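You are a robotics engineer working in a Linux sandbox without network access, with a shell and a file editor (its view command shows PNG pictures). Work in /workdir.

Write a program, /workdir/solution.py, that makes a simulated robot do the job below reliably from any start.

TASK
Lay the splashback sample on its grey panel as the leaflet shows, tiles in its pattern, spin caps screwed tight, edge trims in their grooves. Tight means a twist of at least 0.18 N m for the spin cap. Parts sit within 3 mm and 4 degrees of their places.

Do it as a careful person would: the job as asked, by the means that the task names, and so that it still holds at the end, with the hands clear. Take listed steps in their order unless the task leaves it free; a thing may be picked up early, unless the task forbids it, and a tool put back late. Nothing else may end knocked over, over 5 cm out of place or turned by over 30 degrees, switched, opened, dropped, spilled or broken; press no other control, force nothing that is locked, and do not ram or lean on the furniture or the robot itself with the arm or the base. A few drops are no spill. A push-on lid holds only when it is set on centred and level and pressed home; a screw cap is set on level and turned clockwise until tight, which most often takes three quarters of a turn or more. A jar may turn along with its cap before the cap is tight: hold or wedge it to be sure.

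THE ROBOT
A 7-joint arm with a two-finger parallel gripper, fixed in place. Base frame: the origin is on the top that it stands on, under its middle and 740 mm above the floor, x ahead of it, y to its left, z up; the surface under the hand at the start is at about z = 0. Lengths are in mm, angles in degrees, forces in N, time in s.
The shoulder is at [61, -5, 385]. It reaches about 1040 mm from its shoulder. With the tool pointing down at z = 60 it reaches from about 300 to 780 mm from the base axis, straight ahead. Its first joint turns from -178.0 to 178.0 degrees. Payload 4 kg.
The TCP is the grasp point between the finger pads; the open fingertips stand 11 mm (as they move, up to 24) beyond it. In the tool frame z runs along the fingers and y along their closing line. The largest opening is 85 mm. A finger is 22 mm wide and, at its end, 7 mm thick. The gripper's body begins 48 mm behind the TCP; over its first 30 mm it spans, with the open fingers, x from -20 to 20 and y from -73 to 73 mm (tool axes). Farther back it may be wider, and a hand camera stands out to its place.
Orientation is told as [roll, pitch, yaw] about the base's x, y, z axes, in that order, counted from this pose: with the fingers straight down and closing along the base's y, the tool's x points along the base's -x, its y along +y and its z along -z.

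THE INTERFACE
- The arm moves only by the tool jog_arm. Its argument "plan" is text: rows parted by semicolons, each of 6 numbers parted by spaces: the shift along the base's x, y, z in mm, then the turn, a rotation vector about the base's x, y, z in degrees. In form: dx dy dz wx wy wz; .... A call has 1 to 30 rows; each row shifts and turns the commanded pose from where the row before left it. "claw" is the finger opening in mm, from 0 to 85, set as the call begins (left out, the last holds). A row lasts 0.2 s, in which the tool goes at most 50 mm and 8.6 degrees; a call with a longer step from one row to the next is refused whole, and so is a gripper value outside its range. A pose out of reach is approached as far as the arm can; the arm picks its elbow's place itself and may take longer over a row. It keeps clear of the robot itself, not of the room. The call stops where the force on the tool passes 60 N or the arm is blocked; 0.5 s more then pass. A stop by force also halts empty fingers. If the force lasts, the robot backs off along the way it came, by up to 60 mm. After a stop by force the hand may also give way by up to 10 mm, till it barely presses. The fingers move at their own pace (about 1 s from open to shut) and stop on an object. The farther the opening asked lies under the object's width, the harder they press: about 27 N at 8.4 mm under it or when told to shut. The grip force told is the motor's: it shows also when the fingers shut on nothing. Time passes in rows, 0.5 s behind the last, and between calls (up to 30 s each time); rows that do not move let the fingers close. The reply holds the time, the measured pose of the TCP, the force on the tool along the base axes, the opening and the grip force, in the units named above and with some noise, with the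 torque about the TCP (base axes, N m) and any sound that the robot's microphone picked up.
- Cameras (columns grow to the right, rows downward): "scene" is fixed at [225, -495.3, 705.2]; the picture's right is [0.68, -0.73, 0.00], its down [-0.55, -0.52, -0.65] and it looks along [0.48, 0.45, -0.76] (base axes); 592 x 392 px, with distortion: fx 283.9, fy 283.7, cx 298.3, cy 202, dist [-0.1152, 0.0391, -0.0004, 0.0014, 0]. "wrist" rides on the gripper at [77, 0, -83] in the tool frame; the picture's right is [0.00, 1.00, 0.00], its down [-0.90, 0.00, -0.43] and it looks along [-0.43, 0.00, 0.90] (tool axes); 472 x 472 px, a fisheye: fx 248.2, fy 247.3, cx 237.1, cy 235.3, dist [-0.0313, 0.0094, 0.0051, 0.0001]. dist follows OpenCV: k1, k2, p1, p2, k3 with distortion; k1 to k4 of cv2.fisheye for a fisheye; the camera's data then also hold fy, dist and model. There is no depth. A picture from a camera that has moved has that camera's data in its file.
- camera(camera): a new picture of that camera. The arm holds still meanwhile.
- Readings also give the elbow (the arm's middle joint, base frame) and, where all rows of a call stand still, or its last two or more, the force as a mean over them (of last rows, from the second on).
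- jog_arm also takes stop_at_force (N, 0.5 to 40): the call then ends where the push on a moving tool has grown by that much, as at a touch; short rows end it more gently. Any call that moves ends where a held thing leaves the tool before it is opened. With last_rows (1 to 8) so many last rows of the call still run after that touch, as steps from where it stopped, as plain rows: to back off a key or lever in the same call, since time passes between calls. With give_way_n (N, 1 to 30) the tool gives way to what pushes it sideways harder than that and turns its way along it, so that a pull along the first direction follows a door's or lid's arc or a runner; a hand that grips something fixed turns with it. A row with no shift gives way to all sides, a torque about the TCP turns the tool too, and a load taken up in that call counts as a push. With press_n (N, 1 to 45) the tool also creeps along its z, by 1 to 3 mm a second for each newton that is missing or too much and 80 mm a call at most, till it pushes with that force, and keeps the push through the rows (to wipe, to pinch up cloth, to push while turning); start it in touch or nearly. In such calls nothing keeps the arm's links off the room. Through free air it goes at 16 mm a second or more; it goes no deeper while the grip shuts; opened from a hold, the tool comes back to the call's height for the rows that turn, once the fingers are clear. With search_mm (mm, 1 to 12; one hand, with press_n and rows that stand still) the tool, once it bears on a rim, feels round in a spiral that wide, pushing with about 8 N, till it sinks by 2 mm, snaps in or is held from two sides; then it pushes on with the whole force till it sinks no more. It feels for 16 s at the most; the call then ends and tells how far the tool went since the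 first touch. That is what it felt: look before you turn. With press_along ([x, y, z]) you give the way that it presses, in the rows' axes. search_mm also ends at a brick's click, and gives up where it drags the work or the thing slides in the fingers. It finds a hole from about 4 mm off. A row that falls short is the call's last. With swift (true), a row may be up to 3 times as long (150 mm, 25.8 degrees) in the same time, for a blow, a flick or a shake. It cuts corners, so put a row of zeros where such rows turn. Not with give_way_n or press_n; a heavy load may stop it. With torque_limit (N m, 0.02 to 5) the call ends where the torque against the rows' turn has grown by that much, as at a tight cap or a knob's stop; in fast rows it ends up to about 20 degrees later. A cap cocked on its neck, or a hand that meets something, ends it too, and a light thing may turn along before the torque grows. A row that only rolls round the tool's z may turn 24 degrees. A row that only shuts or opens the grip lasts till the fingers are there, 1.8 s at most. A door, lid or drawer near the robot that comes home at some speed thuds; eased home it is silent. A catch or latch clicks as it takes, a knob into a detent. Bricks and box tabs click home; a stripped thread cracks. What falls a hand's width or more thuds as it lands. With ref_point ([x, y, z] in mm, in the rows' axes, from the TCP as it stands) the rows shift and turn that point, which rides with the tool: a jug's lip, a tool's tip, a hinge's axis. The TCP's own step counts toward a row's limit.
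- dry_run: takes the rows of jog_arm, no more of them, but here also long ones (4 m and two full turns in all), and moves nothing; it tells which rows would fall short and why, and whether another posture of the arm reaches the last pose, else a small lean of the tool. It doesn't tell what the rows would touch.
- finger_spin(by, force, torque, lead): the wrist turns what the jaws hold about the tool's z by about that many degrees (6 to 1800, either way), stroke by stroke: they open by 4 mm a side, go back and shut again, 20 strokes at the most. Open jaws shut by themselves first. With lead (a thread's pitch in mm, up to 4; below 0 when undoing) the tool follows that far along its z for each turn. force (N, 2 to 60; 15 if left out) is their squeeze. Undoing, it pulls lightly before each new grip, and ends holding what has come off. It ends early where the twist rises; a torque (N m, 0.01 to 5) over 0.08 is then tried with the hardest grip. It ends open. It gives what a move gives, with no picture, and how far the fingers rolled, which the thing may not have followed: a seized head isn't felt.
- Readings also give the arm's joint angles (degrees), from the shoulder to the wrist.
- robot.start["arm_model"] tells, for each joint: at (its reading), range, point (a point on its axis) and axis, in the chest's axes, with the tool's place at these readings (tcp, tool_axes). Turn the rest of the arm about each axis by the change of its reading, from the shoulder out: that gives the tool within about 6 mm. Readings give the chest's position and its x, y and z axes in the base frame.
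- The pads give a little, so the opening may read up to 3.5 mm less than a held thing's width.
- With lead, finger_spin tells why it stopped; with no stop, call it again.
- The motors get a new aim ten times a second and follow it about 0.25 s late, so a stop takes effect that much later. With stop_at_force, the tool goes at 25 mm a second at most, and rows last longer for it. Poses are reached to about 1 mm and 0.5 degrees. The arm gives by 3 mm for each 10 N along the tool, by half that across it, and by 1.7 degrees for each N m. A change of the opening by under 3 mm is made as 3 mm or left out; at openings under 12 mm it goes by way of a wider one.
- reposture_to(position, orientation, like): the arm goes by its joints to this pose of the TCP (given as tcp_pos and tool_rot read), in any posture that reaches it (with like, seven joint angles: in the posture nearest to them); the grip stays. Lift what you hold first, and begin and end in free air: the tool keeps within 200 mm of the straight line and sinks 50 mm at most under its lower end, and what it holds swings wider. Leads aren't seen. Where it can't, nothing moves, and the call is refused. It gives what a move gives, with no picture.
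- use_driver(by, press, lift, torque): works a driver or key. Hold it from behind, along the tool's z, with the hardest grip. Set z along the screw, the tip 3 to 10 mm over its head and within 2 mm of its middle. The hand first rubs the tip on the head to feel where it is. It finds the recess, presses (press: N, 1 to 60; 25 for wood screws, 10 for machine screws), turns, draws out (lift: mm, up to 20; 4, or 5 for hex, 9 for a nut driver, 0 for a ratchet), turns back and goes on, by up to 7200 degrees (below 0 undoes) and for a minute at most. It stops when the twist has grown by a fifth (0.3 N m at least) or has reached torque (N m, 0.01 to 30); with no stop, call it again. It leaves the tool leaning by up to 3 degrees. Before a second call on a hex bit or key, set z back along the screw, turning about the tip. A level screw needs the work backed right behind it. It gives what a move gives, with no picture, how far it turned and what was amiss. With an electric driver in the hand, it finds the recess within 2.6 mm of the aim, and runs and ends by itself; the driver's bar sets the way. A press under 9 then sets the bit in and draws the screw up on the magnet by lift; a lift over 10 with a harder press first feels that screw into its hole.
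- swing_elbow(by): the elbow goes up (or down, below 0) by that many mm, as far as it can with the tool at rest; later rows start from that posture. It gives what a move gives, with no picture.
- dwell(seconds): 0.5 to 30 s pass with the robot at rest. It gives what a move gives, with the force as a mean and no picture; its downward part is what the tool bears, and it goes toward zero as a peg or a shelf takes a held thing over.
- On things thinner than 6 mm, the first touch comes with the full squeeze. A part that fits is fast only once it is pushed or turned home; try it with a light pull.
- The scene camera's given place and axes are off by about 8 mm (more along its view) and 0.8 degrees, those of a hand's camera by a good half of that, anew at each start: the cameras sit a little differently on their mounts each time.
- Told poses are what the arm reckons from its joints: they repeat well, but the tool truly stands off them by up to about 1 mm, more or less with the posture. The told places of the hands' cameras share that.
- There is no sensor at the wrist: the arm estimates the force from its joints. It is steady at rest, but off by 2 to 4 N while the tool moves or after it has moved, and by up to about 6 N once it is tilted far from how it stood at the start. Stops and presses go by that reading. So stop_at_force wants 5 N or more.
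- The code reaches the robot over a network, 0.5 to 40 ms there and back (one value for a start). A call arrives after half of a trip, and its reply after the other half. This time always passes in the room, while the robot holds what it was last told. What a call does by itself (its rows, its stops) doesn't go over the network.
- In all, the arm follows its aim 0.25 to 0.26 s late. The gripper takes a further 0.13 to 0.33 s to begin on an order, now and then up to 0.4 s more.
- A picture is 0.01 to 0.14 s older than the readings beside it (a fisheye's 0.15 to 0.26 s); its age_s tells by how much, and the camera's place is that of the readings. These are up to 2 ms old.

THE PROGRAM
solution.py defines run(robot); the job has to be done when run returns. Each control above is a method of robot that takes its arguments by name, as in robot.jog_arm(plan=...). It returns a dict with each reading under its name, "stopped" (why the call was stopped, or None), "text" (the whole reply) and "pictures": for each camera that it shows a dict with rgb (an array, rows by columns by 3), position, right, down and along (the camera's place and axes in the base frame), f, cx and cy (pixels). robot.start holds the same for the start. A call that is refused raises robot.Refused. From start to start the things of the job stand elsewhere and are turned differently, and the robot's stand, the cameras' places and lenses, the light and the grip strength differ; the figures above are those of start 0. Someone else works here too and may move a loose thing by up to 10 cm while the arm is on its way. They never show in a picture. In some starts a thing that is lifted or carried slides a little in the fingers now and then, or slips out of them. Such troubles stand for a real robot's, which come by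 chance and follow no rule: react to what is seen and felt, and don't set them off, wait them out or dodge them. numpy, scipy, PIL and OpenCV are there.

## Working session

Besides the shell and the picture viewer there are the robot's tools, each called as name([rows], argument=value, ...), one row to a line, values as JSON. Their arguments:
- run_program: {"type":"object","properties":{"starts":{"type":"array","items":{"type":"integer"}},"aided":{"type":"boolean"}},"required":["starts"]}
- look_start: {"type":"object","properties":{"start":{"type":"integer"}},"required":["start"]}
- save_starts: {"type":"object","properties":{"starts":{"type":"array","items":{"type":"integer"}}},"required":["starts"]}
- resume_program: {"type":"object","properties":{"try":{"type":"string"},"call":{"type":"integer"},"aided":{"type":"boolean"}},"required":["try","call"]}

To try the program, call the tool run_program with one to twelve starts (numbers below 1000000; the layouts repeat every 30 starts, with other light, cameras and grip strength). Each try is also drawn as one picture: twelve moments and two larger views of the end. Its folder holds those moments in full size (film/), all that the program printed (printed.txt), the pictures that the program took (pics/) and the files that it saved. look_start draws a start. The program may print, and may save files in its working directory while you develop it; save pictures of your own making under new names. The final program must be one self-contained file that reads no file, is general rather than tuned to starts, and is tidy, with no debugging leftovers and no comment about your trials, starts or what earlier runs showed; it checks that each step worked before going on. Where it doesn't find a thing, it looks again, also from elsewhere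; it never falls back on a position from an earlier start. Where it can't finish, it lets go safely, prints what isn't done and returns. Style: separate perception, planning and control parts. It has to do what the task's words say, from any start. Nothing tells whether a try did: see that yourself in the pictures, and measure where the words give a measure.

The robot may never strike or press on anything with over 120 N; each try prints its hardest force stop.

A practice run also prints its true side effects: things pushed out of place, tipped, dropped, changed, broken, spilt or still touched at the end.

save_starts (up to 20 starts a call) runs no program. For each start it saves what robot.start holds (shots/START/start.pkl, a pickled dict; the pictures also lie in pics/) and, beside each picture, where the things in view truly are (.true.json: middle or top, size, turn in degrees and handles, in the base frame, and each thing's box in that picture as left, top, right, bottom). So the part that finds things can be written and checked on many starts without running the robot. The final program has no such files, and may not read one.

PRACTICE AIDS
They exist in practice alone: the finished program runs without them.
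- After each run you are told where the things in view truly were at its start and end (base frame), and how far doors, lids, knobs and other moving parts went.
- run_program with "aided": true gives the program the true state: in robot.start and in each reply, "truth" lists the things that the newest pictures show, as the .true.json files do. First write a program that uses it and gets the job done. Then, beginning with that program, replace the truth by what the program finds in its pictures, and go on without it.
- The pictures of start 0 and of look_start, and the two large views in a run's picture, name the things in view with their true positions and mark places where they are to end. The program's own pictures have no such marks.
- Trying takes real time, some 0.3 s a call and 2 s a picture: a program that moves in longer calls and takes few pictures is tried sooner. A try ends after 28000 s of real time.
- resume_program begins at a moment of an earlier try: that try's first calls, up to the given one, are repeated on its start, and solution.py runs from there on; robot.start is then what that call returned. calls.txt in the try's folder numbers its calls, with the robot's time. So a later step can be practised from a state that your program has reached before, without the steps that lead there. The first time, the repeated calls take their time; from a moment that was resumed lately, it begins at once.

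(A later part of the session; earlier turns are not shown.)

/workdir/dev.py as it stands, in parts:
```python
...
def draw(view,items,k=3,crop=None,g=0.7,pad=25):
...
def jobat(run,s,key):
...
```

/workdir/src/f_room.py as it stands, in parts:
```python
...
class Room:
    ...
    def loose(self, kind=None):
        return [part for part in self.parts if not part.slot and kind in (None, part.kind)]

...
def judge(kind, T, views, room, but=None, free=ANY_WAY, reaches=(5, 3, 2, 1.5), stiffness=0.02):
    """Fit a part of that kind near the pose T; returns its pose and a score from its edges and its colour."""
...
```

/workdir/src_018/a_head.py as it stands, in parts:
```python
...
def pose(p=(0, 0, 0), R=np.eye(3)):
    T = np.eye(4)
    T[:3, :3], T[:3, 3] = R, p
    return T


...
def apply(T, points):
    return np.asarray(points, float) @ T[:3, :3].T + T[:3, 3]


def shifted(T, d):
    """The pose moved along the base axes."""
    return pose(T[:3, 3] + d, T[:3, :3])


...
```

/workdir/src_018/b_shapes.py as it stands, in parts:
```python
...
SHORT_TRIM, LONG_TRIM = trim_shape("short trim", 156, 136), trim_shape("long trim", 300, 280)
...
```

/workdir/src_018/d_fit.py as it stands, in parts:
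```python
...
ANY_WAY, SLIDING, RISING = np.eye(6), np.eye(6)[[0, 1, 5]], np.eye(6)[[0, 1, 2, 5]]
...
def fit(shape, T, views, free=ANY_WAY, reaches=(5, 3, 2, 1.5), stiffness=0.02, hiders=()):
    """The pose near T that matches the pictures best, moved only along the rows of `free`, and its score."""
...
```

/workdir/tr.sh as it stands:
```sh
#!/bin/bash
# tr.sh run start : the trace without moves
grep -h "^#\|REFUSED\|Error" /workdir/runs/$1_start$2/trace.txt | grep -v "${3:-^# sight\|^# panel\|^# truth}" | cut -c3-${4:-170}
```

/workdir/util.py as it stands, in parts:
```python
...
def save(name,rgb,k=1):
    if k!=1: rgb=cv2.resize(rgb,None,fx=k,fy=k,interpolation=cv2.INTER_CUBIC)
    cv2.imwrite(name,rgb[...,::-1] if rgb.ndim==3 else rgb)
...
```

run_program(starts=[183,187,190,191,193,194,195,196,197,198,199,202], aided=true)

```text
start 183: the program ran to its end; ended at 899 s after 406 calls; force stops 0; side effects: none; picture: runs/021_start183/film.png
truly, at the start (base frame, mm): cement backer panel middle [368.0, 194.0, 12.0], turned -88.0 degrees; green splashback tile middle [238.0, 667.0, 13.0], turned 134.0 degrees; cream splashback tile middle [262.0, 545.0, 14.0], turned 0.0 degrees; blue splashback tile middle [213.0, 471.0, 14.0], turned -170.0 degrees; cream splashback tile middle [375.0, 545.0, 14.0], turned 0.0 degrees; blue splashback tile middle [375.0, 462.0, 14.0], turned 0.0 degrees; green splashback tile middle [375.0, 628.0, 14.0], turned 0.0 degrees; blue splashback tile middle [488.0, 462.0, 14.0], turned 0.0 degrees; green splashback tile middle [502.0, 666.0, 13.0], turned -90.0 degrees; cream splashback tile middle [488.0, 545.0, 14.0], turned 0.0 degrees; spacer post middle [129.0, 94.0, 22.0], turned 28.0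 degrees; spacer post middle [343.0, -93.0, 31.0], turned 125.0 degrees; spacer post middle [431.0, -71.0, 31.0], turned 25.0 degrees; spacer post middle [457.0, -185.0, 31.0], turned -12.0 degrees; short edge trim middle [309.0, -174.0, 23.0], turned -3.0 degrees; short edge trim middle [411.0, -133.0, 23.0], turned -3.0 degrees
truly, at the end (base frame, mm): cement backer panel middle [368.0, 194.0, 12.0], turned -88.0 degrees; green splashback tile middle [238.0, 667.0, 13.0], turned 134.0 degrees; cream splashback tile middle [262.0, 545.0, 14.0], turned 0.0 degrees; blue splashback tile middle [213.0, 471.0, 14.0], turned -170.0 degrees; cream splashback tile middle [375.0, 545.0, 14.0], turned 0.0 degrees; blue splashback tile middle [375.0, 462.0, 14.0], turned 0.0 degrees; green splashback tile middle [375.0, 628.0, 14.0], turned 0.0 degrees; blue splashback tile middle [488.0, 462.0, 14.0], turned 0.0 degrees; green splashback tile middle [502.0, 666.0, 13.0], turned -90.0 degrees; cream splashback tile middle [488.0, 545.0, 14.0], turned 0.0 degrees; spacer post middle [128.0, 92.0, 22.0], turned 28.0 degrees; spacer post middle [340.0, 245.0, 40.0], turned -178.0 degrees; spacer post middle [393.0, 247.0, 40.0], turned 92.0 degrees; spacer post middle [397.0, 144.0, 40.0], turned 2.0 degrees; short edge trim middle [411.0, -133.0, 23.0], turned -3.0 degrees; long edge trim middle [357.0, -222.0, 23.0], turned -3.0 degrees
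near right post: the fingers met something on their way to the post
near right post: the fingers met something on their way to the post
near right post: the fingers did not shut on the post
near right post: no post was found that can be taken
near right post: no post was found that can be taken
near right post: no post was found that can be taken
near right post: no post was found that can be taken
near right post: no post was found that can be taken
near right post: no post was found that can be taken
near right post: the post cannot be taken as planned
near right post: no post was found that can be taken
near right post: no post was found that can be taken
near right post: no post was found that can be taken
Giving up too many tries
Not done: near right post, middle centre tile, middle left tile, middle right tile, far centre tile, far left tile, far right tile, near centre tile, near left tile, near right tile, far left cap, far right cap, near left cap, near right cap, long trim, left trim, right trim.

start 187: the program ran to its end; ended at 2535 s after 1437 calls; force stops 0; side effects: none; picture: runs/021_start187/film.png
truly, at the start (base frame, mm): cement backer panel middle [393.0, 44.0, 12.0], turned -44.0 degrees; green splashback tile middle [11.0, 284.0, 14.0], turned -52.0 degrees; cream splashback tile middle [118.0, 252.0, 14.0], turned 45.0 degrees; blue splashback tile middle [161.0, 169.0, 14.0], turned 136.0 degrees; cream splashback tile middle [198.0, 332.0, 14.0], turned 45.0 degrees; blue splashback tile middle [257.0, 274.0, 14.0], turned 45.0 degrees; green splashback tile middle [80.0, 380.0, 13.0], turned 37.0 degrees; blue splashback tile middle [337.0, 353.0, 14.0], turned 45.0 degrees; green splashback tile middle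 [265.0, 515.0, 13.0], turned -134.0 degrees; cream splashback tile middle [278.0, 412.0, 14.0], turned 45.0 degrees; spacer post middle [372.0, -242.0, 22.0], turned 63.0 degrees; spacer post middle [564.0, -130.0, 31.0], turned -71.0 degrees; spacer post middle [764.0, 26.0, 22.0], turned -122.0 degrees; spacer post middle [631.0, -120.0, 31.0], turned 83.0 degrees; short edge trim middle [666.0, -207.0, 23.0], turned 45.0 degrees; short edge trim middle [683.0, -125.0, 23.0], turned 45.0 degrees
truly, at the end (base frame, mm): cement backer panel middle [393.0, 44.0, 12.0], turned -44.0 degrees; green splashback tile middle [282.0, 77.0, 29.0], turned 136.0 degrees; cream splashback tile middle [356.0, 5.0, 29.0], turned -44.0 degrees; blue splashback tile middle [431.0, -67.0, 29.0], turned -44.0 degrees; cream splashback tile middle [319.0, 117.0, 29.0], turned -44.0 degrees; blue splashback tile middle [393.0, 44.0, 29.0], turned -44.0 degrees; green splashback tile middle [431.0, 83.0, 29.0], turned -44.0 degrees; blue splashback tile middle [355.0, 154.0, 29.0], turned -43.0 degrees; green splashback tile middle [468.0, -28.0, 29.0], turned 136.0 degrees; cream splashback tile middle [505.0, 11.0, 29.0], turned -44.0 degrees; spacer post middle [449.0, 28.0, 40.0], turned 136.0 degrees; spacer post middle [338.0, 61.0, 40.0], turned 46.0 degrees; spacer post middle [412.0, -11.0, 40.0], turned 136.0 degrees; spacer post middle [374.0, 100.0, 40.0], turned 137.0 degrees; short edge trim middle [508.0, -68.0, 32.0], turned 46.0 degrees; short edge trim middle [276.0, 155.0, 32.0], turned -134.0 degrees
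near right post: the part slipped out of the fingers
far centre tile: the part slipped out of the fingers
far right tile: the part slipped out of the fingers
far right cap: the fingers met something on their way to the cap
The sample is laid.

start 190: the program ran to its end; ended at 3694 s after 1858 calls; force stops 0; side effects: none; picture: runs/021_start190/film.png
truly, at the start (base frame, mm): cement backer panel middle [351.0, 170.0, 12.0], turned -44.0 degrees; green splashback tile middle [-77.0, 424.0, 10.0], turned 0.0 degrees; cream splashback tile middle [52.0, 332.0, 14.0], turned 44.0 degrees; blue splashback tile middle [110.0, 272.0, 14.0], turned 44.0 degrees; cream splashback tile middle [133.0, 411.0, 14.0], turned 44.0 degrees; blue splashback tile middle [191.0, 351.0, 14.0], turned 44.0 degrees; green splashback tile middle [74.0, 470.0, 14.0], turned 44.0 degrees; blue splashback tile middle [271.0, 431.0, 14.0], turned 44.0 degrees; green splashback tile middle [170.0, 584.0, 14.0], turned -9.0 degrees; cream splashback tile middle [213.0, 490.0, 14.0], turned 44.0 degrees; spacer post middle [464.0, -84.0, 31.0], turned -139.0 degrees; spacer post middle [489.0, -47.0, 31.0], turned 59.0 degrees; spacer post middle [733.0, -49.0, 31.0], turned -65.0 degrees; spacer post middle [641.0, -15.0, 31.0], turned 119.0 degrees; short edge trim middle [616.0, -151.0, 23.0], turned 40.0 degrees; short edge trim middle [663.0, -52.0, 23.0], turned 40.0 degrees
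truly, at the end (base frame, mm): cement backer panel middle [351.0, 170.0, 12.0], turned -44.0 degrees; green splashback tile middle [389.0, 209.0, 29.0], turned -44.0 degrees; cream splashback tile middle [314.0, 132.0, 29.0], turned -44.0 degrees; blue splashback tile middle [388.0, 59.0, 29.0], turned -45.0 degrees; cream splashback tile middle [277.0, 243.0, 29.0], turned -45.0 degrees; blue splashback tile middle [351.0, 171.0, 29.0], turned -44.0 degrees; green splashback tile middle [427.0, 98.0, 29.0], turned -44.0 degrees; blue splashback tile middle [314.0, 280.0, 29.0], turned -44.0 degrees; green splashback tile middle [239.0, 204.0, 29.0], turned -44.0 degrees; cream splashback tile middle [464.0, 137.0, 29.0], turned -44.0 degrees; spacer post middle [407.0, 154.0, 40.0], turned -134.0 degrees; spacer post middle [370.0, 115.0, 40.0], turned -44.0 degrees; short edge trim middle [235.0, 281.0, 32.0], turned 46.0 degrees; short edge trim middle [466.0, 58.0, 32.0], turned 46.0 degrees; long edge trim middle [411.0, 232.0, 32.0], turned 136.0 degrees; spin cap middle [370.0, 115.0, 46.0], turned -11.0 degrees
near right post: the fingers did not shut on the post
far right cap: the fingers met something on their way to the cap
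near right cap: the cap does not catch on the thread: it is upside down
near right cap: the cap is not on its post
near right cap: the fingers did not shut on the cap
The sample is laid.

start 191: the program ran to its end; ended at 2344 s after 1312 calls; force stops 0; side effects: none; picture: runs/021_start191/film.png
truly, at the start (base frame, mm): cement backer panel middle [342.0, 109.0, 12.0], turned -91.0 degrees; green splashback tile middle [236.0, 558.0, 14.0], turned -50.0 degrees; cream splashback tile middle [268.0, 452.0, 14.0], turned 3.0 degrees; blue splashback tile middle [272.0, 369.0, 14.0], turned 3.0 degrees; cream splashback tile middle [381.0, 457.0, 14.0], turned 3.0 degrees; blue splashback tile middle [385.0, 374.0, 14.0], turned 3.0 degrees; green splashback tile middle [377.0, 540.0, 14.0], turned 3.0 degrees; blue splashback tile middle [498.0, 380.0, 14.0], turned 3.0 degrees; green splashback tile middle [490.0, 546.0, 14.0], turned 3.0 degrees; cream splashback tile middle [494.0, 463.0, 14.0], turned 3.0 degrees; spacer post middle [265.0, -190.0, 31.0], turned 22.0 degrees; spacer post middle [258.0, -242.0, 31.0], turned 171.0 degrees; spacer post middle [318.0, -197.0, 31.0], turned 159.0 degrees; spacer post middle [476.0, -162.0, 31.0], turned -121.0 degrees; short edge trim middle [375.0, -294.0, 21.0], turned -179.0 degrees; short edge trim middle [442.0, -232.0, 23.0], turned -3.0 degrees
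truly, at the end (base frame, mm): cement backer panel middle [342.0, 109.0, 12.0], turned -91.0 degrees; green splashback tile middle [341.0, 5.0, 29.0], turned 89.0 degrees; cream splashback tile middle [344.0, 213.0, 29.0], turned -91.0 degrees; blue splashback tile middle [342.0, 109.0, 29.0], turned -90.0 degrees; cream splashback tile middle [394.0, 4.0, 29.0], turned -91.0 degrees; blue splashback tile middle [398.0, 212.0, 29.0], turned -91.0 degrees; green splashback tile middle [396.0, 108.0, 29.0], turned -91.0 degrees; blue splashback tile middle [287.0, 5.0, 29.0], turned -91.0 degrees; green splashback tile middle [290.0, 214.0, 29.0], turned -91.0 degrees; cream splashback tile middle [289.0, 110.0, 29.0], turned -90.0 degrees; spacer post middle [315.0, 57.0, 40.0], turned 89.0 degrees; spacer post middle [368.0, 57.0, 40.0], turned 179.0 degrees; short edge trim middle [339.0, -51.0, 32.0], turned -1.0 degrees; short edge trim middle [343.0, 269.0, 32.0], turned -1.0 degrees; long edge trim middle [428.0, 107.0, 32.0], turned 89.0 degrees; spin cap middle [315.0, 57.0, 46.0], turned -127.0 degrees
far centre tile: the fingers did not shut on the tile
The sample is laid.

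start 193: the program ran to its end; ended at 3280 s after 1863 calls; force stops 0; side effects: none; picture: runs/021_start193/film.png
truly, at the start (base frame, mm): cement backer panel middle [354.0, 164.0, 12.0], turned -88.0 degrees; green splashback tile middle [253.0, 652.0, 10.0], turned -34.0 degrees; cream splashback tile middle [185.0, 479.0, 11.0], turned -174.0 degrees; blue splashback tile middle [262.0, 412.0, 14.0], turned 0.0 degrees; cream splashback tile middle [375.0, 495.0, 14.0], turned 0.0 degrees; blue splashback tile middle [375.0, 412.0, 14.0], turned 0.0 degrees; green splashback tile middle [368.0, 609.0, 14.0], turned 62.0 degrees; blue splashback tile middle [488.0, 412.0, 14.0], turned 0.0 degrees; green splashback tile middle [508.0, 619.0, 12.0], turned -4.0 degrees; cream splashback tile middle [488.0, 495.0, 14.0], turned 0.0 degrees; spacer post middle [263.0, -130.0, 31.0], turned 84.0 degrees; spacer post middle [400.0, -153.0, 31.0], turned 77.0 degrees; spacer post middle [269.0, -171.0, 31.0], turned -12.0 degrees; spacer post middle [342.0, -142.0, 31.0], turned 76.0 degrees; short edge trim middle [342.0, -241.0, 23.0], turned -5.0 degrees; short edge trim middle [445.0, -204.0, 23.0], turned -5.0 degrees
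truly, at the end (base frame, mm): 
near right cap: the cap does not catch on the thread: it is upside down
near right cap: the cap does not catch on the thread: it is upside down
near right cap: the cap does not catch on the thread: it is upside down
near right cap: the cap does not catch on the thread: it is upside down
near right cap: the cap does not catch on the thread: it is upside down
near right cap: the cap does not catch on the thread: it is upside down
near right cap: the cap does not catch on the thread: it is upside down
near right cap: the cap does not catch on the thread: it is upside down
Giving up too many tries
Not done: near right cap, long trim, left trim, right trim.

start 194: the program ran to its end; ended at 5766 s after 3225 calls; force stops 0; side effects: none; picture: runs/021_start194/film.png
truly, at the start (base frame, mm): cement backer panel middle [358.0, 226.0, 12.0], turned -85.0 degrees; green splashback tile middle [161.0, 705.0, 5.0], turned 53.0 degrees; cream splashback tile middle [192.0, 591.0, 12.0], turned -4.0 degrees; blue splashback tile middle [262.0, 462.0, 14.0], turned 0.0 degrees; cream splashback tile middle [375.0, 545.0, 14.0], turned 0.0 degrees; blue splashback tile middle [375.0, 462.0, 14.0], turned 0.0 degrees; green splashback tile middle [375.0, 628.0, 14.0], turned 0.0 degrees; blue splashback tile middle [488.0, 462.0, 14.0], turned 0.0 degrees; green splashback tile middle [494.0, 663.0, 14.0], turned 104.0 degrees; cream splashback tile middle [534.0, 534.0, 14.0], turned 171.0 degrees; spacer post middle [236.0, -102.0, 31.0], turned 12.0 degrees; spacer post middle [569.0, -43.0, 26.0], turned -51.0 degrees; spacer post middle [392.0, -99.0, 31.0], turned 24.0 degrees; spacer post middle [292.0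, -151.0, 31.0], turned 134.0 degrees; short edge trim middle [343.0, -198.0, 23.0], turned 4.0 degrees; short edge trim middle [440.0, -146.0, 23.0], turned 4.0 degrees
truly, at the end (base frame, mm): cement backer panel middle [358.0, 227.0, 12.0], turned -85.0 degrees; green splashback tile middle [367.0, 124.0, 29.0], turned -85.0 degrees; cream splashback tile middle [421.0, 129.0, 29.0], turned -85.0 degrees; blue splashback tile middle [358.0, 227.0, 29.0], turned -85.0 degrees; cream splashback tile middle [347.0, 330.0, 29.0], turned -84.0 degrees; blue splashback tile middle [402.0, 335.0, 29.0], turned -85.0 degrees; green splashback tile middle [412.0, 232.0, 29.0], turned -85.0 degrees; blue splashback tile middle [313.0, 119.0, 29.0], turned -85.0 degrees; green splashback tile middle [295.0, 324.0, 29.0], turned 96.0 degrees; cream splashback tile middle [304.0, 222.0, 29.0], turned 95.0 degrees; spacer post middle [326.0, 276.0, 40.0], turned 95.0 degrees; spacer post middle [336.0, 173.0, 40.0], turned 5.0 degrees; spacer post middle [379.0, 281.0, 40.0], turned 95.0 degrees; spacer post middle [390.0, 178.0, 40.0], turned -176.0 degrees; short edge trim middle [372.0, 67.0, 32.0], turned 5.0 degrees; short edge trim middle [342.0, 387.0, 32.0], turned 5.0 degrees
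middle right tile: the part slipped out of the fingers
middle right tile: the part slipped out of the fingers
far centre tile: the part slipped out of the fingers
far left tile: the part slipped out of the fingers
The sample is laid.

start 195: the program ran to its end; ended at 2187 s after 1218 calls; force stops 0; side effects: none; picture: runs/021_start195/film.png
truly, at the start (base frame, mm): cement backer panel middle [368.0, 166.0, 12.0], turned -90.0 degrees; green splashback tile middle [226.0, 616.0, 13.0], turned 64.0 degrees; cream splashback tile middle [262.0, 495.0, 14.0], turned 0.0 degrees; blue splashback tile middle [262.0, 412.0, 14.0], turned 0.0 degrees; cream splashback tile middle [375.0, 495.0, 14.0], turned 0.0 degrees; blue splashback tile middle [375.0, 412.0, 14.0], turned 0.0 degrees; green splashback tile middle [392.0, 584.0, 14.0], turned -37.0 degrees; blue splashback tile middle [488.0, 412.0, 14.0], turned 0.0 degrees; green splashback tile middle [531.0, 591.0, 14.0], turned 68.0 degrees; cream splashback tile middle [488.0, 495.0, 14.0], turned 0.0 degrees; spacer post middle [183.0, 64.0, 22.0], turned 147.0 degrees; spacer post middle [321.0, -128.0, 31.0], turned -103.0 degrees; spacer post middle [333.0, -176.0, 31.0], turned 127.0 degrees; spacer post middle [555.0, -184.0, 31.0], turned -44.0 degrees; short edge trim middle [341.0, -227.0, 23.0], turned -5.0 degrees; short edge trim middle [445.0, -190.0, 23.0], turned -5.0 degrees
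truly, at the end (base frame, mm): cement backer panel middle [369.0, 166.0, 12.0], turned -90.0 degrees; green splashback tile middle [423.0, 166.0, 29.0], turned 89.0 degrees; cream splashback tile middle [369.0, 269.0, 29.0], turned -90.0 degrees; blue splashback tile middle [423.0, 269.0, 29.0], turned -90.0 degrees; cream splashback tile middle [422.0, 62.0, 29.0], turned -90.0 degrees; blue splashback tile middle [369.0, 166.0, 29.0], turned -90.0 degrees; green splashback tile middle [369.0, 63.0, 29.0], turned -90.0 degrees; blue splashback tile middle [314.0, 62.0, 29.0], turned -90.0 degrees; green splashback tile middle [315.0, 270.0, 29.0], turned -90.0 degrees; cream splashback tile middle [315.0, 166.0, 29.0], turned -90.0 degrees; spacer post middle [342.0, 114.0, 40.0], turned 90.0 degrees; spacer post middle [396.0, 114.0, 40.0], turned 180.0 degrees; short edge trim middle [367.0, 6.0, 32.0], turned 180.0 degrees; short edge trim middle [368.0, 327.0, 32.0], turned 0.0 degrees; long edge trim middle [454.0, 166.0, 32.0], turned 90.0 degrees; spin cap middle [342.0, 114.0, 46.0], turned 94.0 degrees
The sample is laid.

start 196: the program ran to its end; ended at 1419 s after 755 calls; force stops 1, the hardest at 68 N; side effects: none; picture: runs/021_start196/film.png
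truly, at the start (base frame, mm): cement backer panel middle [293.0, 118.0, 12.0], turned -50.0 degrees; green splashback tile middle [-82.0, 229.0, 5.0], turned 46.0 degrees; cream splashback tile middle [47.0, 323.0, 14.0], turned 45.0 degrees; blue splashback tile middle [106.0, 264.0, 14.0], turned 45.0 degrees; cream splashback tile middle [127.0, 403.0, 14.0], turned 45.0 degrees; blue splashback tile middle [186.0, 344.0, 14.0], turned 45.0 degrees; green splashback tile middle [34.0, 457.0, 14.0], turned -72.0 degrees; blue splashback tile middle [266.0, 424.0, 14.0], turned 45.0 degrees; green splashback tile middle [135.0, 575.0, 14.0], turned 124.0 degrees; cream splashback tile middle [207.0, 483.0, 14.0], turned 45.0 degrees; spacer post middle [483.0, -127.0, 31.0], turned 12.0 degrees; spacer post middle [546.0, -77.0, 31.0], turned -30.0 degrees; spacer post middle [592.0, 50.0, 31.0], turned 71.0 degrees; spacer post middle [599.0, -27.0, 31.0], turned 75.0 degrees; short edge trim middle [627.0, -136.0, 23.0], turned 46.0 degrees; short edge trim middle [664.0, -33.0, 23.0], turned 46.0 degrees
truly, at the end (base frame, mm): cement backer panel middle [293.0, 118.0, 12.0], turned -50.0 degrees; cream splashback tile middle [226.0, 197.0, 29.0], turned -50.0 degrees; blue splashback tile middle [106.0, 264.0, 14.0], turned 45.0 degrees; cream splashback tile middle [402.0, 73.0, 29.0], turned -50.0 degrees; blue splashback tile middle [294.0, 118.0, 29.0], turned 130.0 degrees; green splashback tile middle [360.0, 40.0, 29.0], turned 130.0 degrees; blue splashback tile middle [267.0, 231.0, 29.0], turned -49.0 degrees; green splashback tile middle [334.0, 153.0, 29.0], turned 130.0 degrees; cream splashback tile middle [252.0, 83.0, 29.0], turned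 -50.0 degrees; spacer post middle [347.0, 96.0, 40.0], turned 40.0 degrees; spacer post middle [239.0, 140.0, 40.0], turned -50.0 degrees; spacer post middle [280.0, 174.0, 40.0], turned -140.0 degrees; spacer post middle [306.0, 61.0, 40.0], turned -50.0 degrees; short edge trim middle [627.0, -136.0, 23.0], turned 46.0 degrees; short edge trim middle [664.0, -33.0, 23.0], turned 46.0 degrees; long edge trim middle [695.0, -133.0, 23.0], turned 46.0 degrees
near left tile: the hand was stopped
near left tile: no tile was found that can be taken
near left tile: no tile was found that can be taken
near left tile: no tile was found that can be taken
near left tile: no tile was found that can be taken
near left tile: no tile was found that can be taken
near left tile: no tile was found that can be taken
near left tile: no tile was found that can be taken
near left tile: no tile was found that can be taken
near left tile: no tile was found that can be taken
near left tile: no tile was found that can be taken
near left tile: no tile was found that can be taken
Giving up too many tries
Not done: near left tile, near right tile, far left cap, far right cap, near left cap, near right cap, long trim, left trim, right trim.

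start 197: the program ran to its end; ended at 2586 s after 1417 calls; force stops 0; side effects: none; picture: runs/021_start197/film.png
truly, at the start (base frame, mm): cement backer panel middle [365.0, 152.0, 12.0], turned -90.0 degrees; green splashback tile middle [137.0, 644.0, 5.0], turned 72.0 degrees; cream splashback tile middle [203.0, 511.0, 13.0], turned 166.0 degrees; blue splashback tile middle [202.0, 398.0, 13.0], turned 180.0 degrees; cream splashback tile middle [375.0, 495.0, 14.0], turned 0.0 degrees; blue splashback tile middle [342.0, 384.0, 14.0], turned 179.0 degrees; green splashback tile middle [363.0, 618.0, 13.0], turned -104.0 degrees; blue splashback tile middle [488.0, 412.0, 14.0], turned 0.0 degrees; green splashback tile middle [535.0, 579.0, 14.0], turned 91.0 degrees; cream splashback tile middle [508.0, 482.0, 14.0], turned 178.0 degrees; spacer post middle [270.0, -67.0, 31.0], turned 8.0 degrees; spacer post middle [327.0, -75.0, 31.0], turned -149.0 degrees; spacer post middle [526.0, -130.0, 31.0], turned -13.0 degrees; spacer post middle [456.0, -223.0, 31.0], turned -88.0 degrees; short edge trim middle [288.0, -210.0, 21.0], turned -179.0 degrees; short edge trim middle [431.0, -185.0, 23.0], turned -1.0 degrees
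truly, at the end (base frame, mm): cement backer panel middle [364.0, 153.0, 12.0], turned -90.0 degrees; green splashback tile middle [364.0, 48.0, 29.0], turned -90.0 degrees; cream splashback tile middle [417.0, 48.0, 29.0], turned 90.0 degrees; blue splashback tile middle [419.0, 256.0, 29.0], turned 89.0 degrees; cream splashback tile middle [365.0, 256.0, 29.0], turned -90.0 degrees; blue splashback tile middle [364.0, 152.0, 29.0], turned 90.0 degrees; green splashback tile middle [417.0, 153.0, 29.0], turned 90.0 degrees; blue splashback tile middle [310.0, 50.0, 29.0], turned -91.0 degrees; green splashback tile middle [311.0, 257.0, 29.0], turned -91.0 degrees; cream splashback tile middle [310.0, 153.0, 29.0], turned 89.0 degrees; spacer post middle [337.0, 101.0, 40.0], turned 0.0 degrees; spacer post middle [391.0, 101.0, 40.0], turned 0.0 degrees; short edge trim middle [362.0, -8.0, 32.0], turned 0.0 degrees; short edge trim middle [365.0, 313.0, 32.0], turned 0.0 degrees; long edge trim middle [450.0, 152.0, 32.0], turned 90.0 degrees; spin cap middle [337.0, 101.0, 46.0], turned 32.0 degrees
far left tile: the part slipped out of the fingers
far left tile: the part slipped out of the fingers
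right trim: the part slipped out of the fingers
The sample is laid.

start 198: the program ran to its end; ended at 3061 s after 1504 calls; force stops 0; side effects: none; picture: runs/021_start198/film.png
truly, at the start (base frame, mm): cement backer panel middle [323.0, 155.0, 12.0], turned -43.0 degrees; green splashback tile middle [-70.0, 352.0, 13.0], turned -176.0 degrees; cream splashback tile middle [47.0, 323.0, 14.0], turned 45.0 degrees; blue splashback tile middle [106.0, 264.0, 14.0], turned 45.0 degrees; cream splashback tile middle [127.0, 403.0, 14.0], turned 45.0 degrees; blue splashback tile middle [186.0, 344.0, 14.0], turned 45.0 degrees; green splashback tile middle [69.0, 462.0, 14.0], turned 45.0 degrees; blue splashback tile middle [266.0, 424.0, 14.0], turned 45.0 degrees; green splashback tile middle [149.0, 542.0, 14.0], turned 45.0 degrees; cream splashback tile middle [213.0, 498.0, 14.0], turned 33.0 degrees; spacer post middle [407.0, -73.0, 22.0], turned 129.0 degrees; spacer post middle [702.0, -51.0, 31.0], turned -34.0 degrees; spacer post middle [576.0, -109.0, 31.0], turned -121.0 degrees; spacer post middle [756.0, 8.0, 31.0], turned 140.0 degrees; short edge trim middle [613.0, -126.0, 23.0], turned 44.0 degrees; short edge trim middle [653.0, -23.0, 23.0], turned 44.0 degrees
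truly, at the end (base frame, mm): cement backer panel middle [323.0, 155.0, 12.0], turned -43.0 degrees; green splashback tile middle [210.0, 186.0, 29.0], turned 137.0 degrees; cream splashback tile middle [286.0, 116.0, 29.0], turned -43.0 degrees; blue splashback tile middle [362.0, 45.0, 29.0], turned -43.0 degrees; cream splashback tile middle [435.0, 124.0, 29.0], turned -42.0 degrees; blue splashback tile middle [323.0, 155.0, 29.0], turned -43.0 degrees; green splashback tile middle [399.0, 85.0, 29.0], turned -43.0 degrees; blue splashback tile middle [283.0, 264.0, 29.0], turned -43.0 degrees; green splashback tile middle [359.0, 194.0, 29.0], turned -43.0 degrees; cream splashback tile middle [247.0, 225.0, 29.0], turned 137.0 degrees; spacer post middle [343.0, 100.0, 40.0], turned 137.0 degrees; short edge trim middle [615.0, -124.0, 23.0], turned 44.0 degrees; short edge trim middle [653.0, -23.0, 23.0], turned 44.0 degrees; long edge trim middle [381.0, 218.0, 32.0], turned 137.0 degrees; spin cap middle [267.0, 170.0, 46.0], turned -164.0 degrees; spin cap middle [379.0, 140.0, 46.0], turned 2.0 degrees
middle right tile: the part slipped out of the fingers
far left tile: the part slipped out of the fingers
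near left tile: the part slipped out of the fingers
long trim: the fingers did not shut on the long trim
long trim: the fingers did not shut on the long trim
long trim: the fingers did not shut on the long trim
long trim: the fingers did not shut on the long trim
long trim: no long trim was found that can be taken
long trim: no long trim was found that can be taken
long trim: no long trim was found that can be taken
long trim: no long trim was found that can be taken
long trim: no long trim was found that can be taken
long trim: no long trim was found that can be taken
long trim: no long trim was found that can be taken
long trim: no long trim was found that can be taken
Giving up too many tries
Not done: long trim, left trim, right trim.

start 199: the program ran to its end; ended at 3184 s after 1705 calls; force stops 0; side effects: none; picture: runs/021_start199/film.png
truly, at the start (base frame, mm): cement backer panel middle [338.0, 173.0, 12.0], turned -94.0 degrees; green splashback tile middle [224.0, 589.0, 14.0], turned 146.0 degrees; cream splashback tile middle [263.0, 498.0, 14.0], turned 1.0 degrees; blue splashback tile middle [208.0, 407.0, 14.0], turned -8.0 degrees; cream splashback tile middle [376.0, 501.0, 14.0], turned 1.0 degrees; blue splashback tile middle [377.0, 418.0, 14.0], turned 1.0 degrees; green splashback tile middle [343.0, 621.0, 13.0], turned -98.0 degrees; blue splashback tile middle [490.0, 420.0, 14.0], turned 1.0 degrees; green splashback tile middle [500.0, 621.0, 14.0], turned -113.0 degrees; cream splashback tile middle [489.0, 503.0, 14.0], turned 1.0 degrees; spacer post middle [228.0, -150.0, 31.0], turned -112.0 degrees; spacer post middle [549.0, -173.0, 31.0], turned 174.0 degrees; spacer post middle [238.0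, -195.0, 31.0], turned -83.0 degrees; spacer post middle [392.0, -90.0, 31.0], turned -103.0 degrees; short edge trim middle [304.0, -126.0, 21.0], turned 90.0 degrees; short edge trim middle [480.0, -245.0, 21.0], turned -8.0 degrees
truly, at the end (base frame, mm): cement backer panel middle [338.0, 173.0, 12.0], turned -94.0 degrees; green splashback tile middle [331.0, 70.0, 29.0], turned 86.0 degrees; cream splashback tile middle [383.0, 65.0, 29.0], turned -95.0 degrees; blue splashback tile middle [400.0, 272.0, 29.0], turned -95.0 degrees; cream splashback tile middle [346.0, 276.0, 29.0], turned -95.0 degrees; blue splashback tile middle [339.0, 173.0, 29.0], turned -94.0 degrees; green splashback tile middle [392.0, 169.0, 29.0], turned 86.0 degrees; blue splashback tile middle [277.0, 74.0, 29.0], turned -95.0 degrees; green splashback tile middle [293.0, 281.0, 29.0], turned 86.0 degrees; cream splashback tile middle [284.0, 177.0, 29.0], turned -95.0 degrees; spacer post middle [308.0, 123.0, 40.0], turned -94.0 degrees; spacer post middle [361.0, 119.0, 40.0], turned 175.0 degrees; short edge trim middle [325.0, 13.0, 32.0], turned 176.0 degrees; short edge trim middle [350.0, 333.0, 32.0], turned -4.0 degrees; long edge trim middle [423.0, 167.0, 32.0], turned 86.0 degrees; spin cap middle [308.0, 123.0, 46.0], turned -64.0 degrees
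near left cap: the fingers did not shut on the cap
long trim: the fingers did not shut on the long trim
right trim: the short trim cannot be put down as it is held
The sample is laid.

start 202: the program ran to its end; ended at 2325 s after 1273 calls; force stops 0; side effects: none; picture: runs/021_start202/film.png
truly, at the start (base frame, mm): cement backer panel middle [349.0, 63.0, 12.0], turned -89.0 degrees; green splashback tile middle [209.0, 429.0, 14.0], turned 24.0 degrees; cream splashback tile middle [213.0, 557.0, 5.0], turned -173.0 degrees; blue splashback tile middle [262.0, 312.0, 14.0], turned 0.0 degrees; cream splashback tile middle [375.0, 395.0, 14.0], turned 0.0 degrees; blue splashback tile middle [375.0, 312.0, 14.0], turned 0.0 degrees; green splashback tile middle [380.0, 505.0, 14.0], turned -171.0 degrees; blue splashback tile middle [514.0, 327.0, 14.0], turned 5.0 degrees; green splashback tile middle [504.0, 492.0, 14.0], turned -14.0 degrees; cream splashback tile middle [488.0, 395.0, 14.0], turned 0.0 degrees; spacer post middle [234.0, -223.0, 31.0], turned 132.0 degrees; spacer post middle [341.0, -204.0, 31.0], turned 137.0 degrees; spacer post middle [391.0, -248.0, 31.0], turned 45.0 degrees; spacer post middle [542.0, -285.0, 31.0], turned -61.0 degrees; short edge trim middle [540.0, -352.0, 21.0], turned -172.0 degrees; short edge trim middle [432.0, -301.0, 23.0], turned -3.0 degrees
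truly, at the end (base frame, mm): cement backer panel middle [349.0, 63.0, 12.0], turned -89.0 degrees; green splashback tile middle [352.0, -41.0, 29.0], turned 91.0 degrees; cream splashback tile middle [405.0, -39.0, 29.0], turned 91.0 degrees; blue splashback tile middle [402.0, 168.0, 29.0], turned -89.0 degrees; cream splashback tile middle [348.0, 166.0, 29.0], turned -89.0 degrees; blue splashback tile middle [350.0, 63.0, 29.0], turned -89.0 degrees; green splashback tile middle [404.0, 64.0, 29.0], turned 91.0 degrees; blue splashback tile middle [297.0, -41.0, 29.0], turned -89.0 degrees; green splashback tile middle [293.0, 165.0, 29.0], turned -89.0 degrees; cream splashback tile middle [296.0, 62.0, 29.0], turned 91.0 degrees; spacer post middle [322.0, 114.0, 40.0], turned -179.0 degrees; spacer post middle [377.0, 12.0, 40.0], turned -179.0 degrees; spacer post middle [376.0, 115.0, 40.0], turned 91.0 degrees; spacer post middle [324.0, 11.0, 40.0], turned 90.0 degrees; short edge trim middle [351.0, -97.0, 32.0], turned 1.0 degrees; short edge trim middle [346.0, 224.0, 32.0], turned 1.0 degrees
near centre tile: the part slipped out of the fingers
The sample is laid.
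```

```bash
cd /workdir && cp -r src src_021
for s in 187 190 191 194 195 197 198 199 202; do echo "== $s"; ./tr.sh 021 $s "^# panel\|^# truth\|^# stroke\|^# cap\|^# sight" 120 | sed -n '/===== long trim/,$p' | grep "^lowered\|^slid\|TROUBLE\|RESULT\|examined" | awk '{ if ($1=="lowered") printf "L%s ", $2; else if ($1=="slid") printf "slid(%s %s %s) ", $2,$3,$4; else if ($1=="RESULT") print "-> " $0; else if ($1=="examined") {if ($4=="False") printf "exF "} else print $0}' | head -12; done
```

```text
== 187
L5.20 L5.20 L3.20 slid(True [ 1.25) L0.10 -> RESULT long trim 0.61 [-0.1  -0.14  0.    0.   -0.   -0.1 ] [452.82 106.38  31.5 ] None
L3.20 slid(True [-0.41 -0.63) L0.20 -> RESULT left trim 0.67 [-0.49 -0.22  0.    0.    0.    0.1 ] [276.73 155.04  31.5 ] T[276.0, 155.0, 32.0] y-134 t0
L-0.40 -> RESULT right trim 0.65 [-0.05  0.47  0.   -0.   -0.    0.26] [508.7  -67.21  31.5 ] T[508.0, -68.0, 32.0] y46 t0
== 190
L3.20 slid(True [-0.91 0.18) L0.20 -> RESULT long trim 0.70 [ 0.26 -0.41  0.   -0.   -0.   -0.04] [410.54 231.84  31.5 ] None
L3.30 slid(True [-0.25 0.1) L0.20 -> RESULT left trim 0.60 [-0.44 -0.21  0.   -0.   -0.    0.06] [234.95 281.47  31.5 ] T[235.0, 281.0, 32.0] y46 t0
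L0.30 -> RESULT right trim 0.68 [ 0.33 -0.05  0.    0.   -0.   -0.  ] [466.53  58.46  31.5 ] T[466.0, 58.0, 32.0] y46 t0
== 191
L2.80 slid(True [-1.29 -0.63) L0.40 -> RESULT long trim 0.70 [ 0.31 -0.08  0.    0.   -0.   -0.04] [428.06 107.11  31.5 ] None
L3.20 slid(True [-0.43 0.28) L0.10 -> RESULT left trim 0.71 [-0.22 -0.35  0.    0.   -0.    0.2 ] [343.3  268.97  31.5 ] T[343.0, 269.0, 32.0] y-1 t0
L0.00 -> RESULT right trim 0.67 [-0.02  0.62  0.    0.   -0.    0.06] [339.02 -51.82  31.5 ] T[339.0, -51.0, 32.0] y-1 t0
== 194
L3.40 slid(True [-0.43 0.63) L0.10 -> RESULT long trim 0.66 [ 0.18  0.02  0.   -0.   -0.    0.03] [443.47 235.24  31.5 ] None
L2.90 slid(True [-0.11 0.2) L0.20 -> RESULT left trim 0.60 [ 0.47 -0.17  0.    0.    0.    0.07] [342.43 386.95  31.5 ] T[342.0, 387.0, 32.0] y5 t0
exF L-0.10 -> RESULT right trim 0.60 [ 0.16  0.2   0.    0.   -0.   -0.12] [371.94  67.2   31.5 ] T[372.0, 67.0, 32.0] y5 t0
== 195
L2.30 slid(True [-0.2 -0.31) L0.10 -> RESULT long trim 0.69 [ 0.09  0.05  0.   -0.   -0.   -0.08] [454.63 165.99  31.5 ] None
L3.10 slid(True [-0.32 0.11) L0.10 -> RESULT left trim 0.66 [-0.78 -0.88  0.   -0.    0.    0.13] [367.57 326.74  31.5 ] T[368.0, 326.0, 32.0] y0 t0
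L9.30 L2.30 slid(True [ 0.25) L-0.40 -> RESULT right trim 0.62 [ 0.19  0.52  0.    0.   -0.    0.21] [367.43   5.87  31.5 ] T[367.0, 6.0, 32.0] y180 t0
== 197
L3.40 slid(True [-1. 0.46) L0.30 -> RESULT long trim 0.58 [-0.05  0.24  0.   -0.   -0.   -0.01] [448.91 152.47  31.5 ] None
exF L3.10 slid(True [-0.2 0.09) L0.00 -> RESULT left trim 0.63 [ 0.57 -0.08  0.   -0.    0.    0.1 ] [363.83 312.82  31.5 ] T[365.0, 313.0, 32.0] y0 t0
TROUBLE the part slipped out of the fingers
L-0.10 -> RESULT right trim 0.55 [0.97 0.16 0.   0.   0.   0.04] [361.76  -7.65  31.5 ] T[362.0, -8.0, 32.0] y0 t0
== 198
TROUBLE the fingers did not shut on the long trim
TROUBLE the fingers did not shut on the long trim
TROUBLE the fingers did not shut on the long trim
L2.90 slid(True [-0.09 0.06) L0.20 -> RESULT long trim 0.60 [ 0.55  0.44  5.   -0.    0.   -0.01] [380.27 217.49  36.5 ] None
TROUBLE the fingers did not shut on the long trim
TROUBLE no long trim was found that can be taken
TROUBLE no long trim was found that can be taken
TROUBLE no long trim was found that can be taken
TROUBLE no long trim was found that can be taken
exF TROUBLE no long trim was found that can be taken
TROUBLE no long trim was found that can be taken
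TROUBLE no long trim was found that can be taken
== 199
TROUBLE the fingers did not shut on the long trim
L3.20 slid(True [-0.95 0.06) L0.00 -> RESULT long trim 0.54 [ 0.13 -0.44  0.    0.   -0.    0.06] [422.57 166.59  31.5 ] None
L2.90 slid(True [-0.16 0.23) L0.10 -> RESULT left trim 0.56 [ 0.57 -0.99  0.   -0.    0.    0.23] [349.42 331.8   31.5 ] T[350.0, 333.0, 32.0] y-4 t0
TROUBLE the short trim cannot be put down as it is held
L2.07 L2.10 slid(False [-17.41 -1.02) L1.70 L1.40 slid(False [17.12 1.25) L1.60 L1.57 slid(False [-17.63 -0.68) L1.27 L1.22 slid(False [19. 0.55) L1.12 -> RESULT right trim 0.46 [  15.14    0.76   30.   -180.      0.24    0.  ] [339.54  11.76  36.5 ] T[340.0, 12.0, 36.0] y
L0.10 -> RESULT right trim 0.49 [0.31 0.33 5.   0.   0.   0.14] [324.79  12.63  36.5 ] T[325.0, 13.0, 32.0] y175 t0
L-0.10 -> RESULT right trim 0.46 [ 0.41  0.44  0.   -0.    0.    0.23] [323.97  13.02  31.5 ] T[325.0, 13.0, 32.0] y176 t0
== 202
L3.20 slid(True [-0.71 -0.04) L0.00 -> RESULT long trim 0.68 [-0.45 -0.24  0.    0.   -0.    0.03] [435.49  64.43  31.5 ] None
L2.90 slid(True [-0.27 0.61) L-0.10 -> RESULT left trim 0.64 [-0.13 -0.34  0.   -0.   -0.    0.06] [346.41 223.85  31.5 ] T[346.0, 224.0, 32.0] y1 t0
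L0.10 -> RESULT right trim 0.70 [ 0.13  0.52  0.    0.   -0.   -0.06] [351.39 -97.84  31.5 ] T[351.0, -97.0, 32.0] y1 t0
```

```bash
cd /workdir && ./tr.sh 021 198 "^# panel\|^# truth\|^# stroke\|^# cap" 160 | sed -n '/===== long trim/,$p' | head -60
```

```text
===== long trim 1089
examined long trim True 0.52 [ 681.71 -121.46   27.5 ] 0.00 None
examined short trim True 0.59 [652.2  -23.03  27.5 ] 0.00 T[653.0, -23.0, 23.0] y44 t0
plan 3.32 slot 0.00 0.00 12
pick long trim [ 682.17 -121.75   27.5 ] 0.00 0.52 [ 0.46 -0.29  0.   -0.   -0.   -0.05] None
TROUBLE the fingers did not shut on the long trim
===== long trim 1121
===== long trim 1130
examined short trim True 0.50 [651.91 -22.63  27.5 ] 0.00 T[653.0, -23.0, 23.0] y44 t0
examined short trim True 0.51 [ 613.49 -123.77   27.5 ] 0.00 T[615.0, -124.0, 23.0] y44 t0
examined long trim True 0.59 [ 680.44 -123.54   27.5 ] 0.00 None
plan 3.49 slot 0.00 0.00 12
pick long trim [ 678.56 -125.28   27.5 ] 0.00 0.59 [-1.88 -1.75  0.    0.    0.   -0.04] None
TROUBLE the fingers did not shut on the long trim
===== long trim 1174
===== long trim 1183
examined long trim True 0.58 [ 680.45 -123.66   27.5 ] 0.00 None
plan 3.86 slot 0.00 0.00 12
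pick long trim [ 683.19 -121.52   27.5 ] 0.00 0.58 [ 2.74  2.14  0.    0.    0.   -0.06] None
TROUBLE the fingers did not shut on the long trim
===== long trim 1203
===== long trim 1212
examined short trim True 0.53 [651.55 -22.71  27.5 ] 0.00 T[653.0, -23.0, 23.0] y44 t0
examined long trim True 0.58 [ 681.1  -123.13   22.5 ] 0.00 None
plan 3.85 slot 0.00 0.00 12
pick long trim [ 679.88 -124.54   22.5 ] 0.00 0.58 [-1.22 -1.4   0.    0.    0.   -0.1 ] None
sight 0.56 [ 0.    0.43  0.03  0.06 -0.03 -0.22]
sight 0.40 [-0.   -0.08  0.02 -0.02 -0.03  0.24]
touch [-0.01 -0.23  2.81  0.05 -0.04 -0.09] [386.08 223.99  24.  ] None
lowered 2.90 2.90 [-12.77  12.04  -2.9    0.61   0.66   0.08]
slid True [-0.09  0.06  3.41 -0.   -1.2  -0.28]
lowered 0.20 0.20 [-0.07  0.04 -0.2   0.07  0.07  0.28]
sight 0.70 [-0.    0.3   0.02  0.04 -0.03 -0.07]
inserted [ 0.17  0.32  0.18 -0.05 -0.13 -0.22] None
examined long trim True 0.60 [380.27 217.49  36.5 ] 0.00 None
RESULT long trim 0.60 [ 0.55  0.44  5.   -0.    0.   -0.01] [380.27 217.49  36.5 ] None
===== long trim 1292
plan 2.37 slot 0.00 0.00 12
pick long trim [382.02 215.75  36.5 ] 0.00 0.60 [ 1.75 -1.74  0.    0.   -0.   -0.04] None
TROUBLE the fingers did not shut on the long trim
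===== long trim 1300
===== long trim 1318
examined long trim True 0.51 [459.98 259.6    6.  ] 90.00 None
TROUBLE no long trim was found that can be taken
===== long trim 1342
===== long trim 1360
examined short trim True 0.49 [652.28 -23.14  27.5 ] 0.00 T[653.0, -23.0, 23.0] y44 t0
TROUBLE no long trim was found that can be taken
===== long trim 1372
===== long trim 1381
TROUBLE no long trim was found that can be taken
===== long trim 1381
===== long trim 1390
TROUBLE no long trim was found that can be taken
===== long trim 1390
===== long trim 1399
examined short trim True 0.47 [652.17 -22.83  27.5 ] 0.00 T[653.0, -23.0, 23.0] y44 t0
examined short trim False 0.50 [456.89  35.52  41.79] 87.84 None
TROUBLE no long trim was found that can be taken
===== long trim 1423
```

```bash
cd /workdir && grep -h "^# calibrate" runs/021_start*/trace.txt | cut -c1-150; grep -n "^# examined long\|^   pic\|^# RESULT long\|^# =====" runs/021_start198/trace.txt | sed -n '/long trim 1089/,/long trim 1300/p' | awk '{printf "%s ", ($2=="pic")?$3:"\n"$0}' | cut -c1-130
```

```text
# calibrate 0.75 [ 1.54  1.15 -5.28  0.34  0.03  0.13] [368.53 194.38  24.  ] -88.11
# calibrate 0.74 [ 0.29  2.39 -4.94  0.13  0.19 -0.22] [392.91  44.77  24.  ] -43.90
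# calibrate 0.75 [ 7.15  1.17 -1.3   0.17 -0.06 -0.05] [350.86 170.54  24.  ] -44.12
# calibrate 0.73 [ 3.96 -0.88  0.72 -0.4   0.44  0.1 ] [341.84 108.48  24.  ] -90.81
# calibrate 0.75 [ 2.2   3.04 -6.06  0.02 -0.33  0.02] [353.88 163.86  24.  ] -88.23
# calibrate 0.73 [ 1.68 -5.83 -8.91  0.46 -0.01  0.08] [357.36 226.26  24.  ] -84.58
# calibrate 0.73 [ 1.74 -1.95 -2.65  0.02  0.02 -0.04] [368.26 166.15  24.  ] -90.13
# calibrate 0.72 [-5.27 -0.63  0.65  0.36 -0.23  0.08] [293.67 117.3   24.  ] -49.87
# calibrate 0.72 [ 0.84  1.8   1.7  -0.01  0.17  0.31] [363.52 151.86  24.  ] -90.62
# calibrate 0.69 [ 1.63  9.7   2.02  0.37  0.49 -0.35] [321.8  154.47  24.  ] -42.46
# calibrate 0.71 [ 0.92  1.99 -2.14 -0.31  0.37  0.38] [337.37 172.43  24.  ] -94.74
# calibrate 0.72 [ 1.05  0.45 -5.05 -0.09  0.07  0.15] [349.7   62.75  24.  ] -89.17

1215:# ===== long trim 1089 191 192 193 194 
1224:# examined long trim True 0.52 [ 681.71 -121.46   27.5 ] 0.00 None 195 196 197 198 199 
1244:# ===== long trim 1121 200 201 
1252:# ===== long trim 1130 202 203 204 205 206 207 208 209 210 211 212 213 
1279:# examined long trim True 0.59 [ 680.44 -123.54   27.5 ] 0.00 None 214 
1290:# ===== long trim 1174 215 216 
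1298:# ===== long trim 1183 217 218 219 220 
1307:# examined long trim True 0.58 [ 680.45 -123.66   27.5 ] 0.00 None 221 
1318:# ===== long trim 1203 222 223 
1326:# ===== long trim 1212 224 225 226 227 228 229 230 231 
1344:# examined long trim True 0.58 [ 681.1  -123.13   22.5 ] 0.00 None 232 233 234 235 236 237 238 239 240 241 242 
1402:# examined long trim True 0.60 [380.27 217.49  36.5 ] 0.00 None 
1403:# RESULT long trim 0.60 [ 0.55  0.44  5.   -0.    0.   -0.01] [380.27 217.49  36.5 ] None 
1404:# ===== long trim 1292 243 
1415:# ===== long trim 1300 
```

```bash
cd /workdir && cat > a9.py <<'EOF'
from dev import *
from PIL import Image
job=jobat('021',198,1292); r=room=job.room
trim=r.loose('long trim')[0]
views=[job.view(i) for i in range(239,243)]
print([v.pose[:3,3].round() for v in views])
for dz in np.arange(-8,4,1.0):
    T=shifted(trim.T,Z*dz); T2,s=fit(LONG_TRIM,T,views,SLIDING,(3,2,1.5)); print(dz,apply(T2,LONG_TRIM.middle),'%.2f'%s,['%.2f'%fit(LONG_TRIM,T2,[v],SLIDING,(1.5,),100)[1] for v in views], '%.2f'%judge('long trim',T2,views,room,trim,SLIDING)[1])
T0=fit(LONG_TRIM,shifted(trim.T,-Z*5),views,SLIDING)[0]
ims=[np.vstack([draw(views[k],[(LONG_TRIM,T)],5,110) for T in (trim.T,T0)]) for k in (1,3)]
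Image.fromarray(np.hstack(ims)).save('v/a.png')
EOF
python3 a9.py
```

```text
[array([247., 341., 192.]), array([348., 183., 193.]), array([515.,  93., 193.]), array([414., 251., 193.])]
-8.0 [379.84 218.13  28.5 ] 0.26 ['0.74', '0.06', '0.77', '0.07'] 0.24
-7.0 [379.33 218.73  29.5 ] 0.28 ['0.74', '0.20', '0.82', '0.11'] 0.29
-6.0 [379.61 218.61  30.5 ] 0.32 ['0.73', '0.48', '0.78', '0.14'] 0.32
-5.0 [379.82 218.48  31.5 ] 0.39 ['0.72', '0.67', '0.76', '0.16'] 0.39
-4.0 [380.33 217.89  32.5 ] 0.48 ['0.72', '0.68', '0.69', '0.27'] 0.48
-3.0 [380.92 217.21  33.5 ] 0.54 ['0.75', '0.68', '0.65', '0.35'] 0.54
-2.0 [380.36 217.45  34.5 ] 0.58 ['0.70', '0.65', '0.66', '0.48'] 0.58
-1.0 [380.25 217.52  35.5 ] 0.60 ['0.67', '0.63', '0.64', '0.50'] 0.60
0.0 [380.27 217.47  36.5 ] 0.53 ['0.63', '0.57', '0.61', '0.49'] 0.53
1.0 [380.35 217.44  37.5 ] 0.41 ['0.59', '0.51', '0.58', '0.44'] 0.41
2.0 [380.48 217.19  38.5 ] 0.28 ['0.52', '0.44', '0.52', '0.29'] 0.29
3.0 [380.57 216.75  39.5 ] 0.23 ['0.46', '0.42', '0.50', '0.06'] 0.17
```

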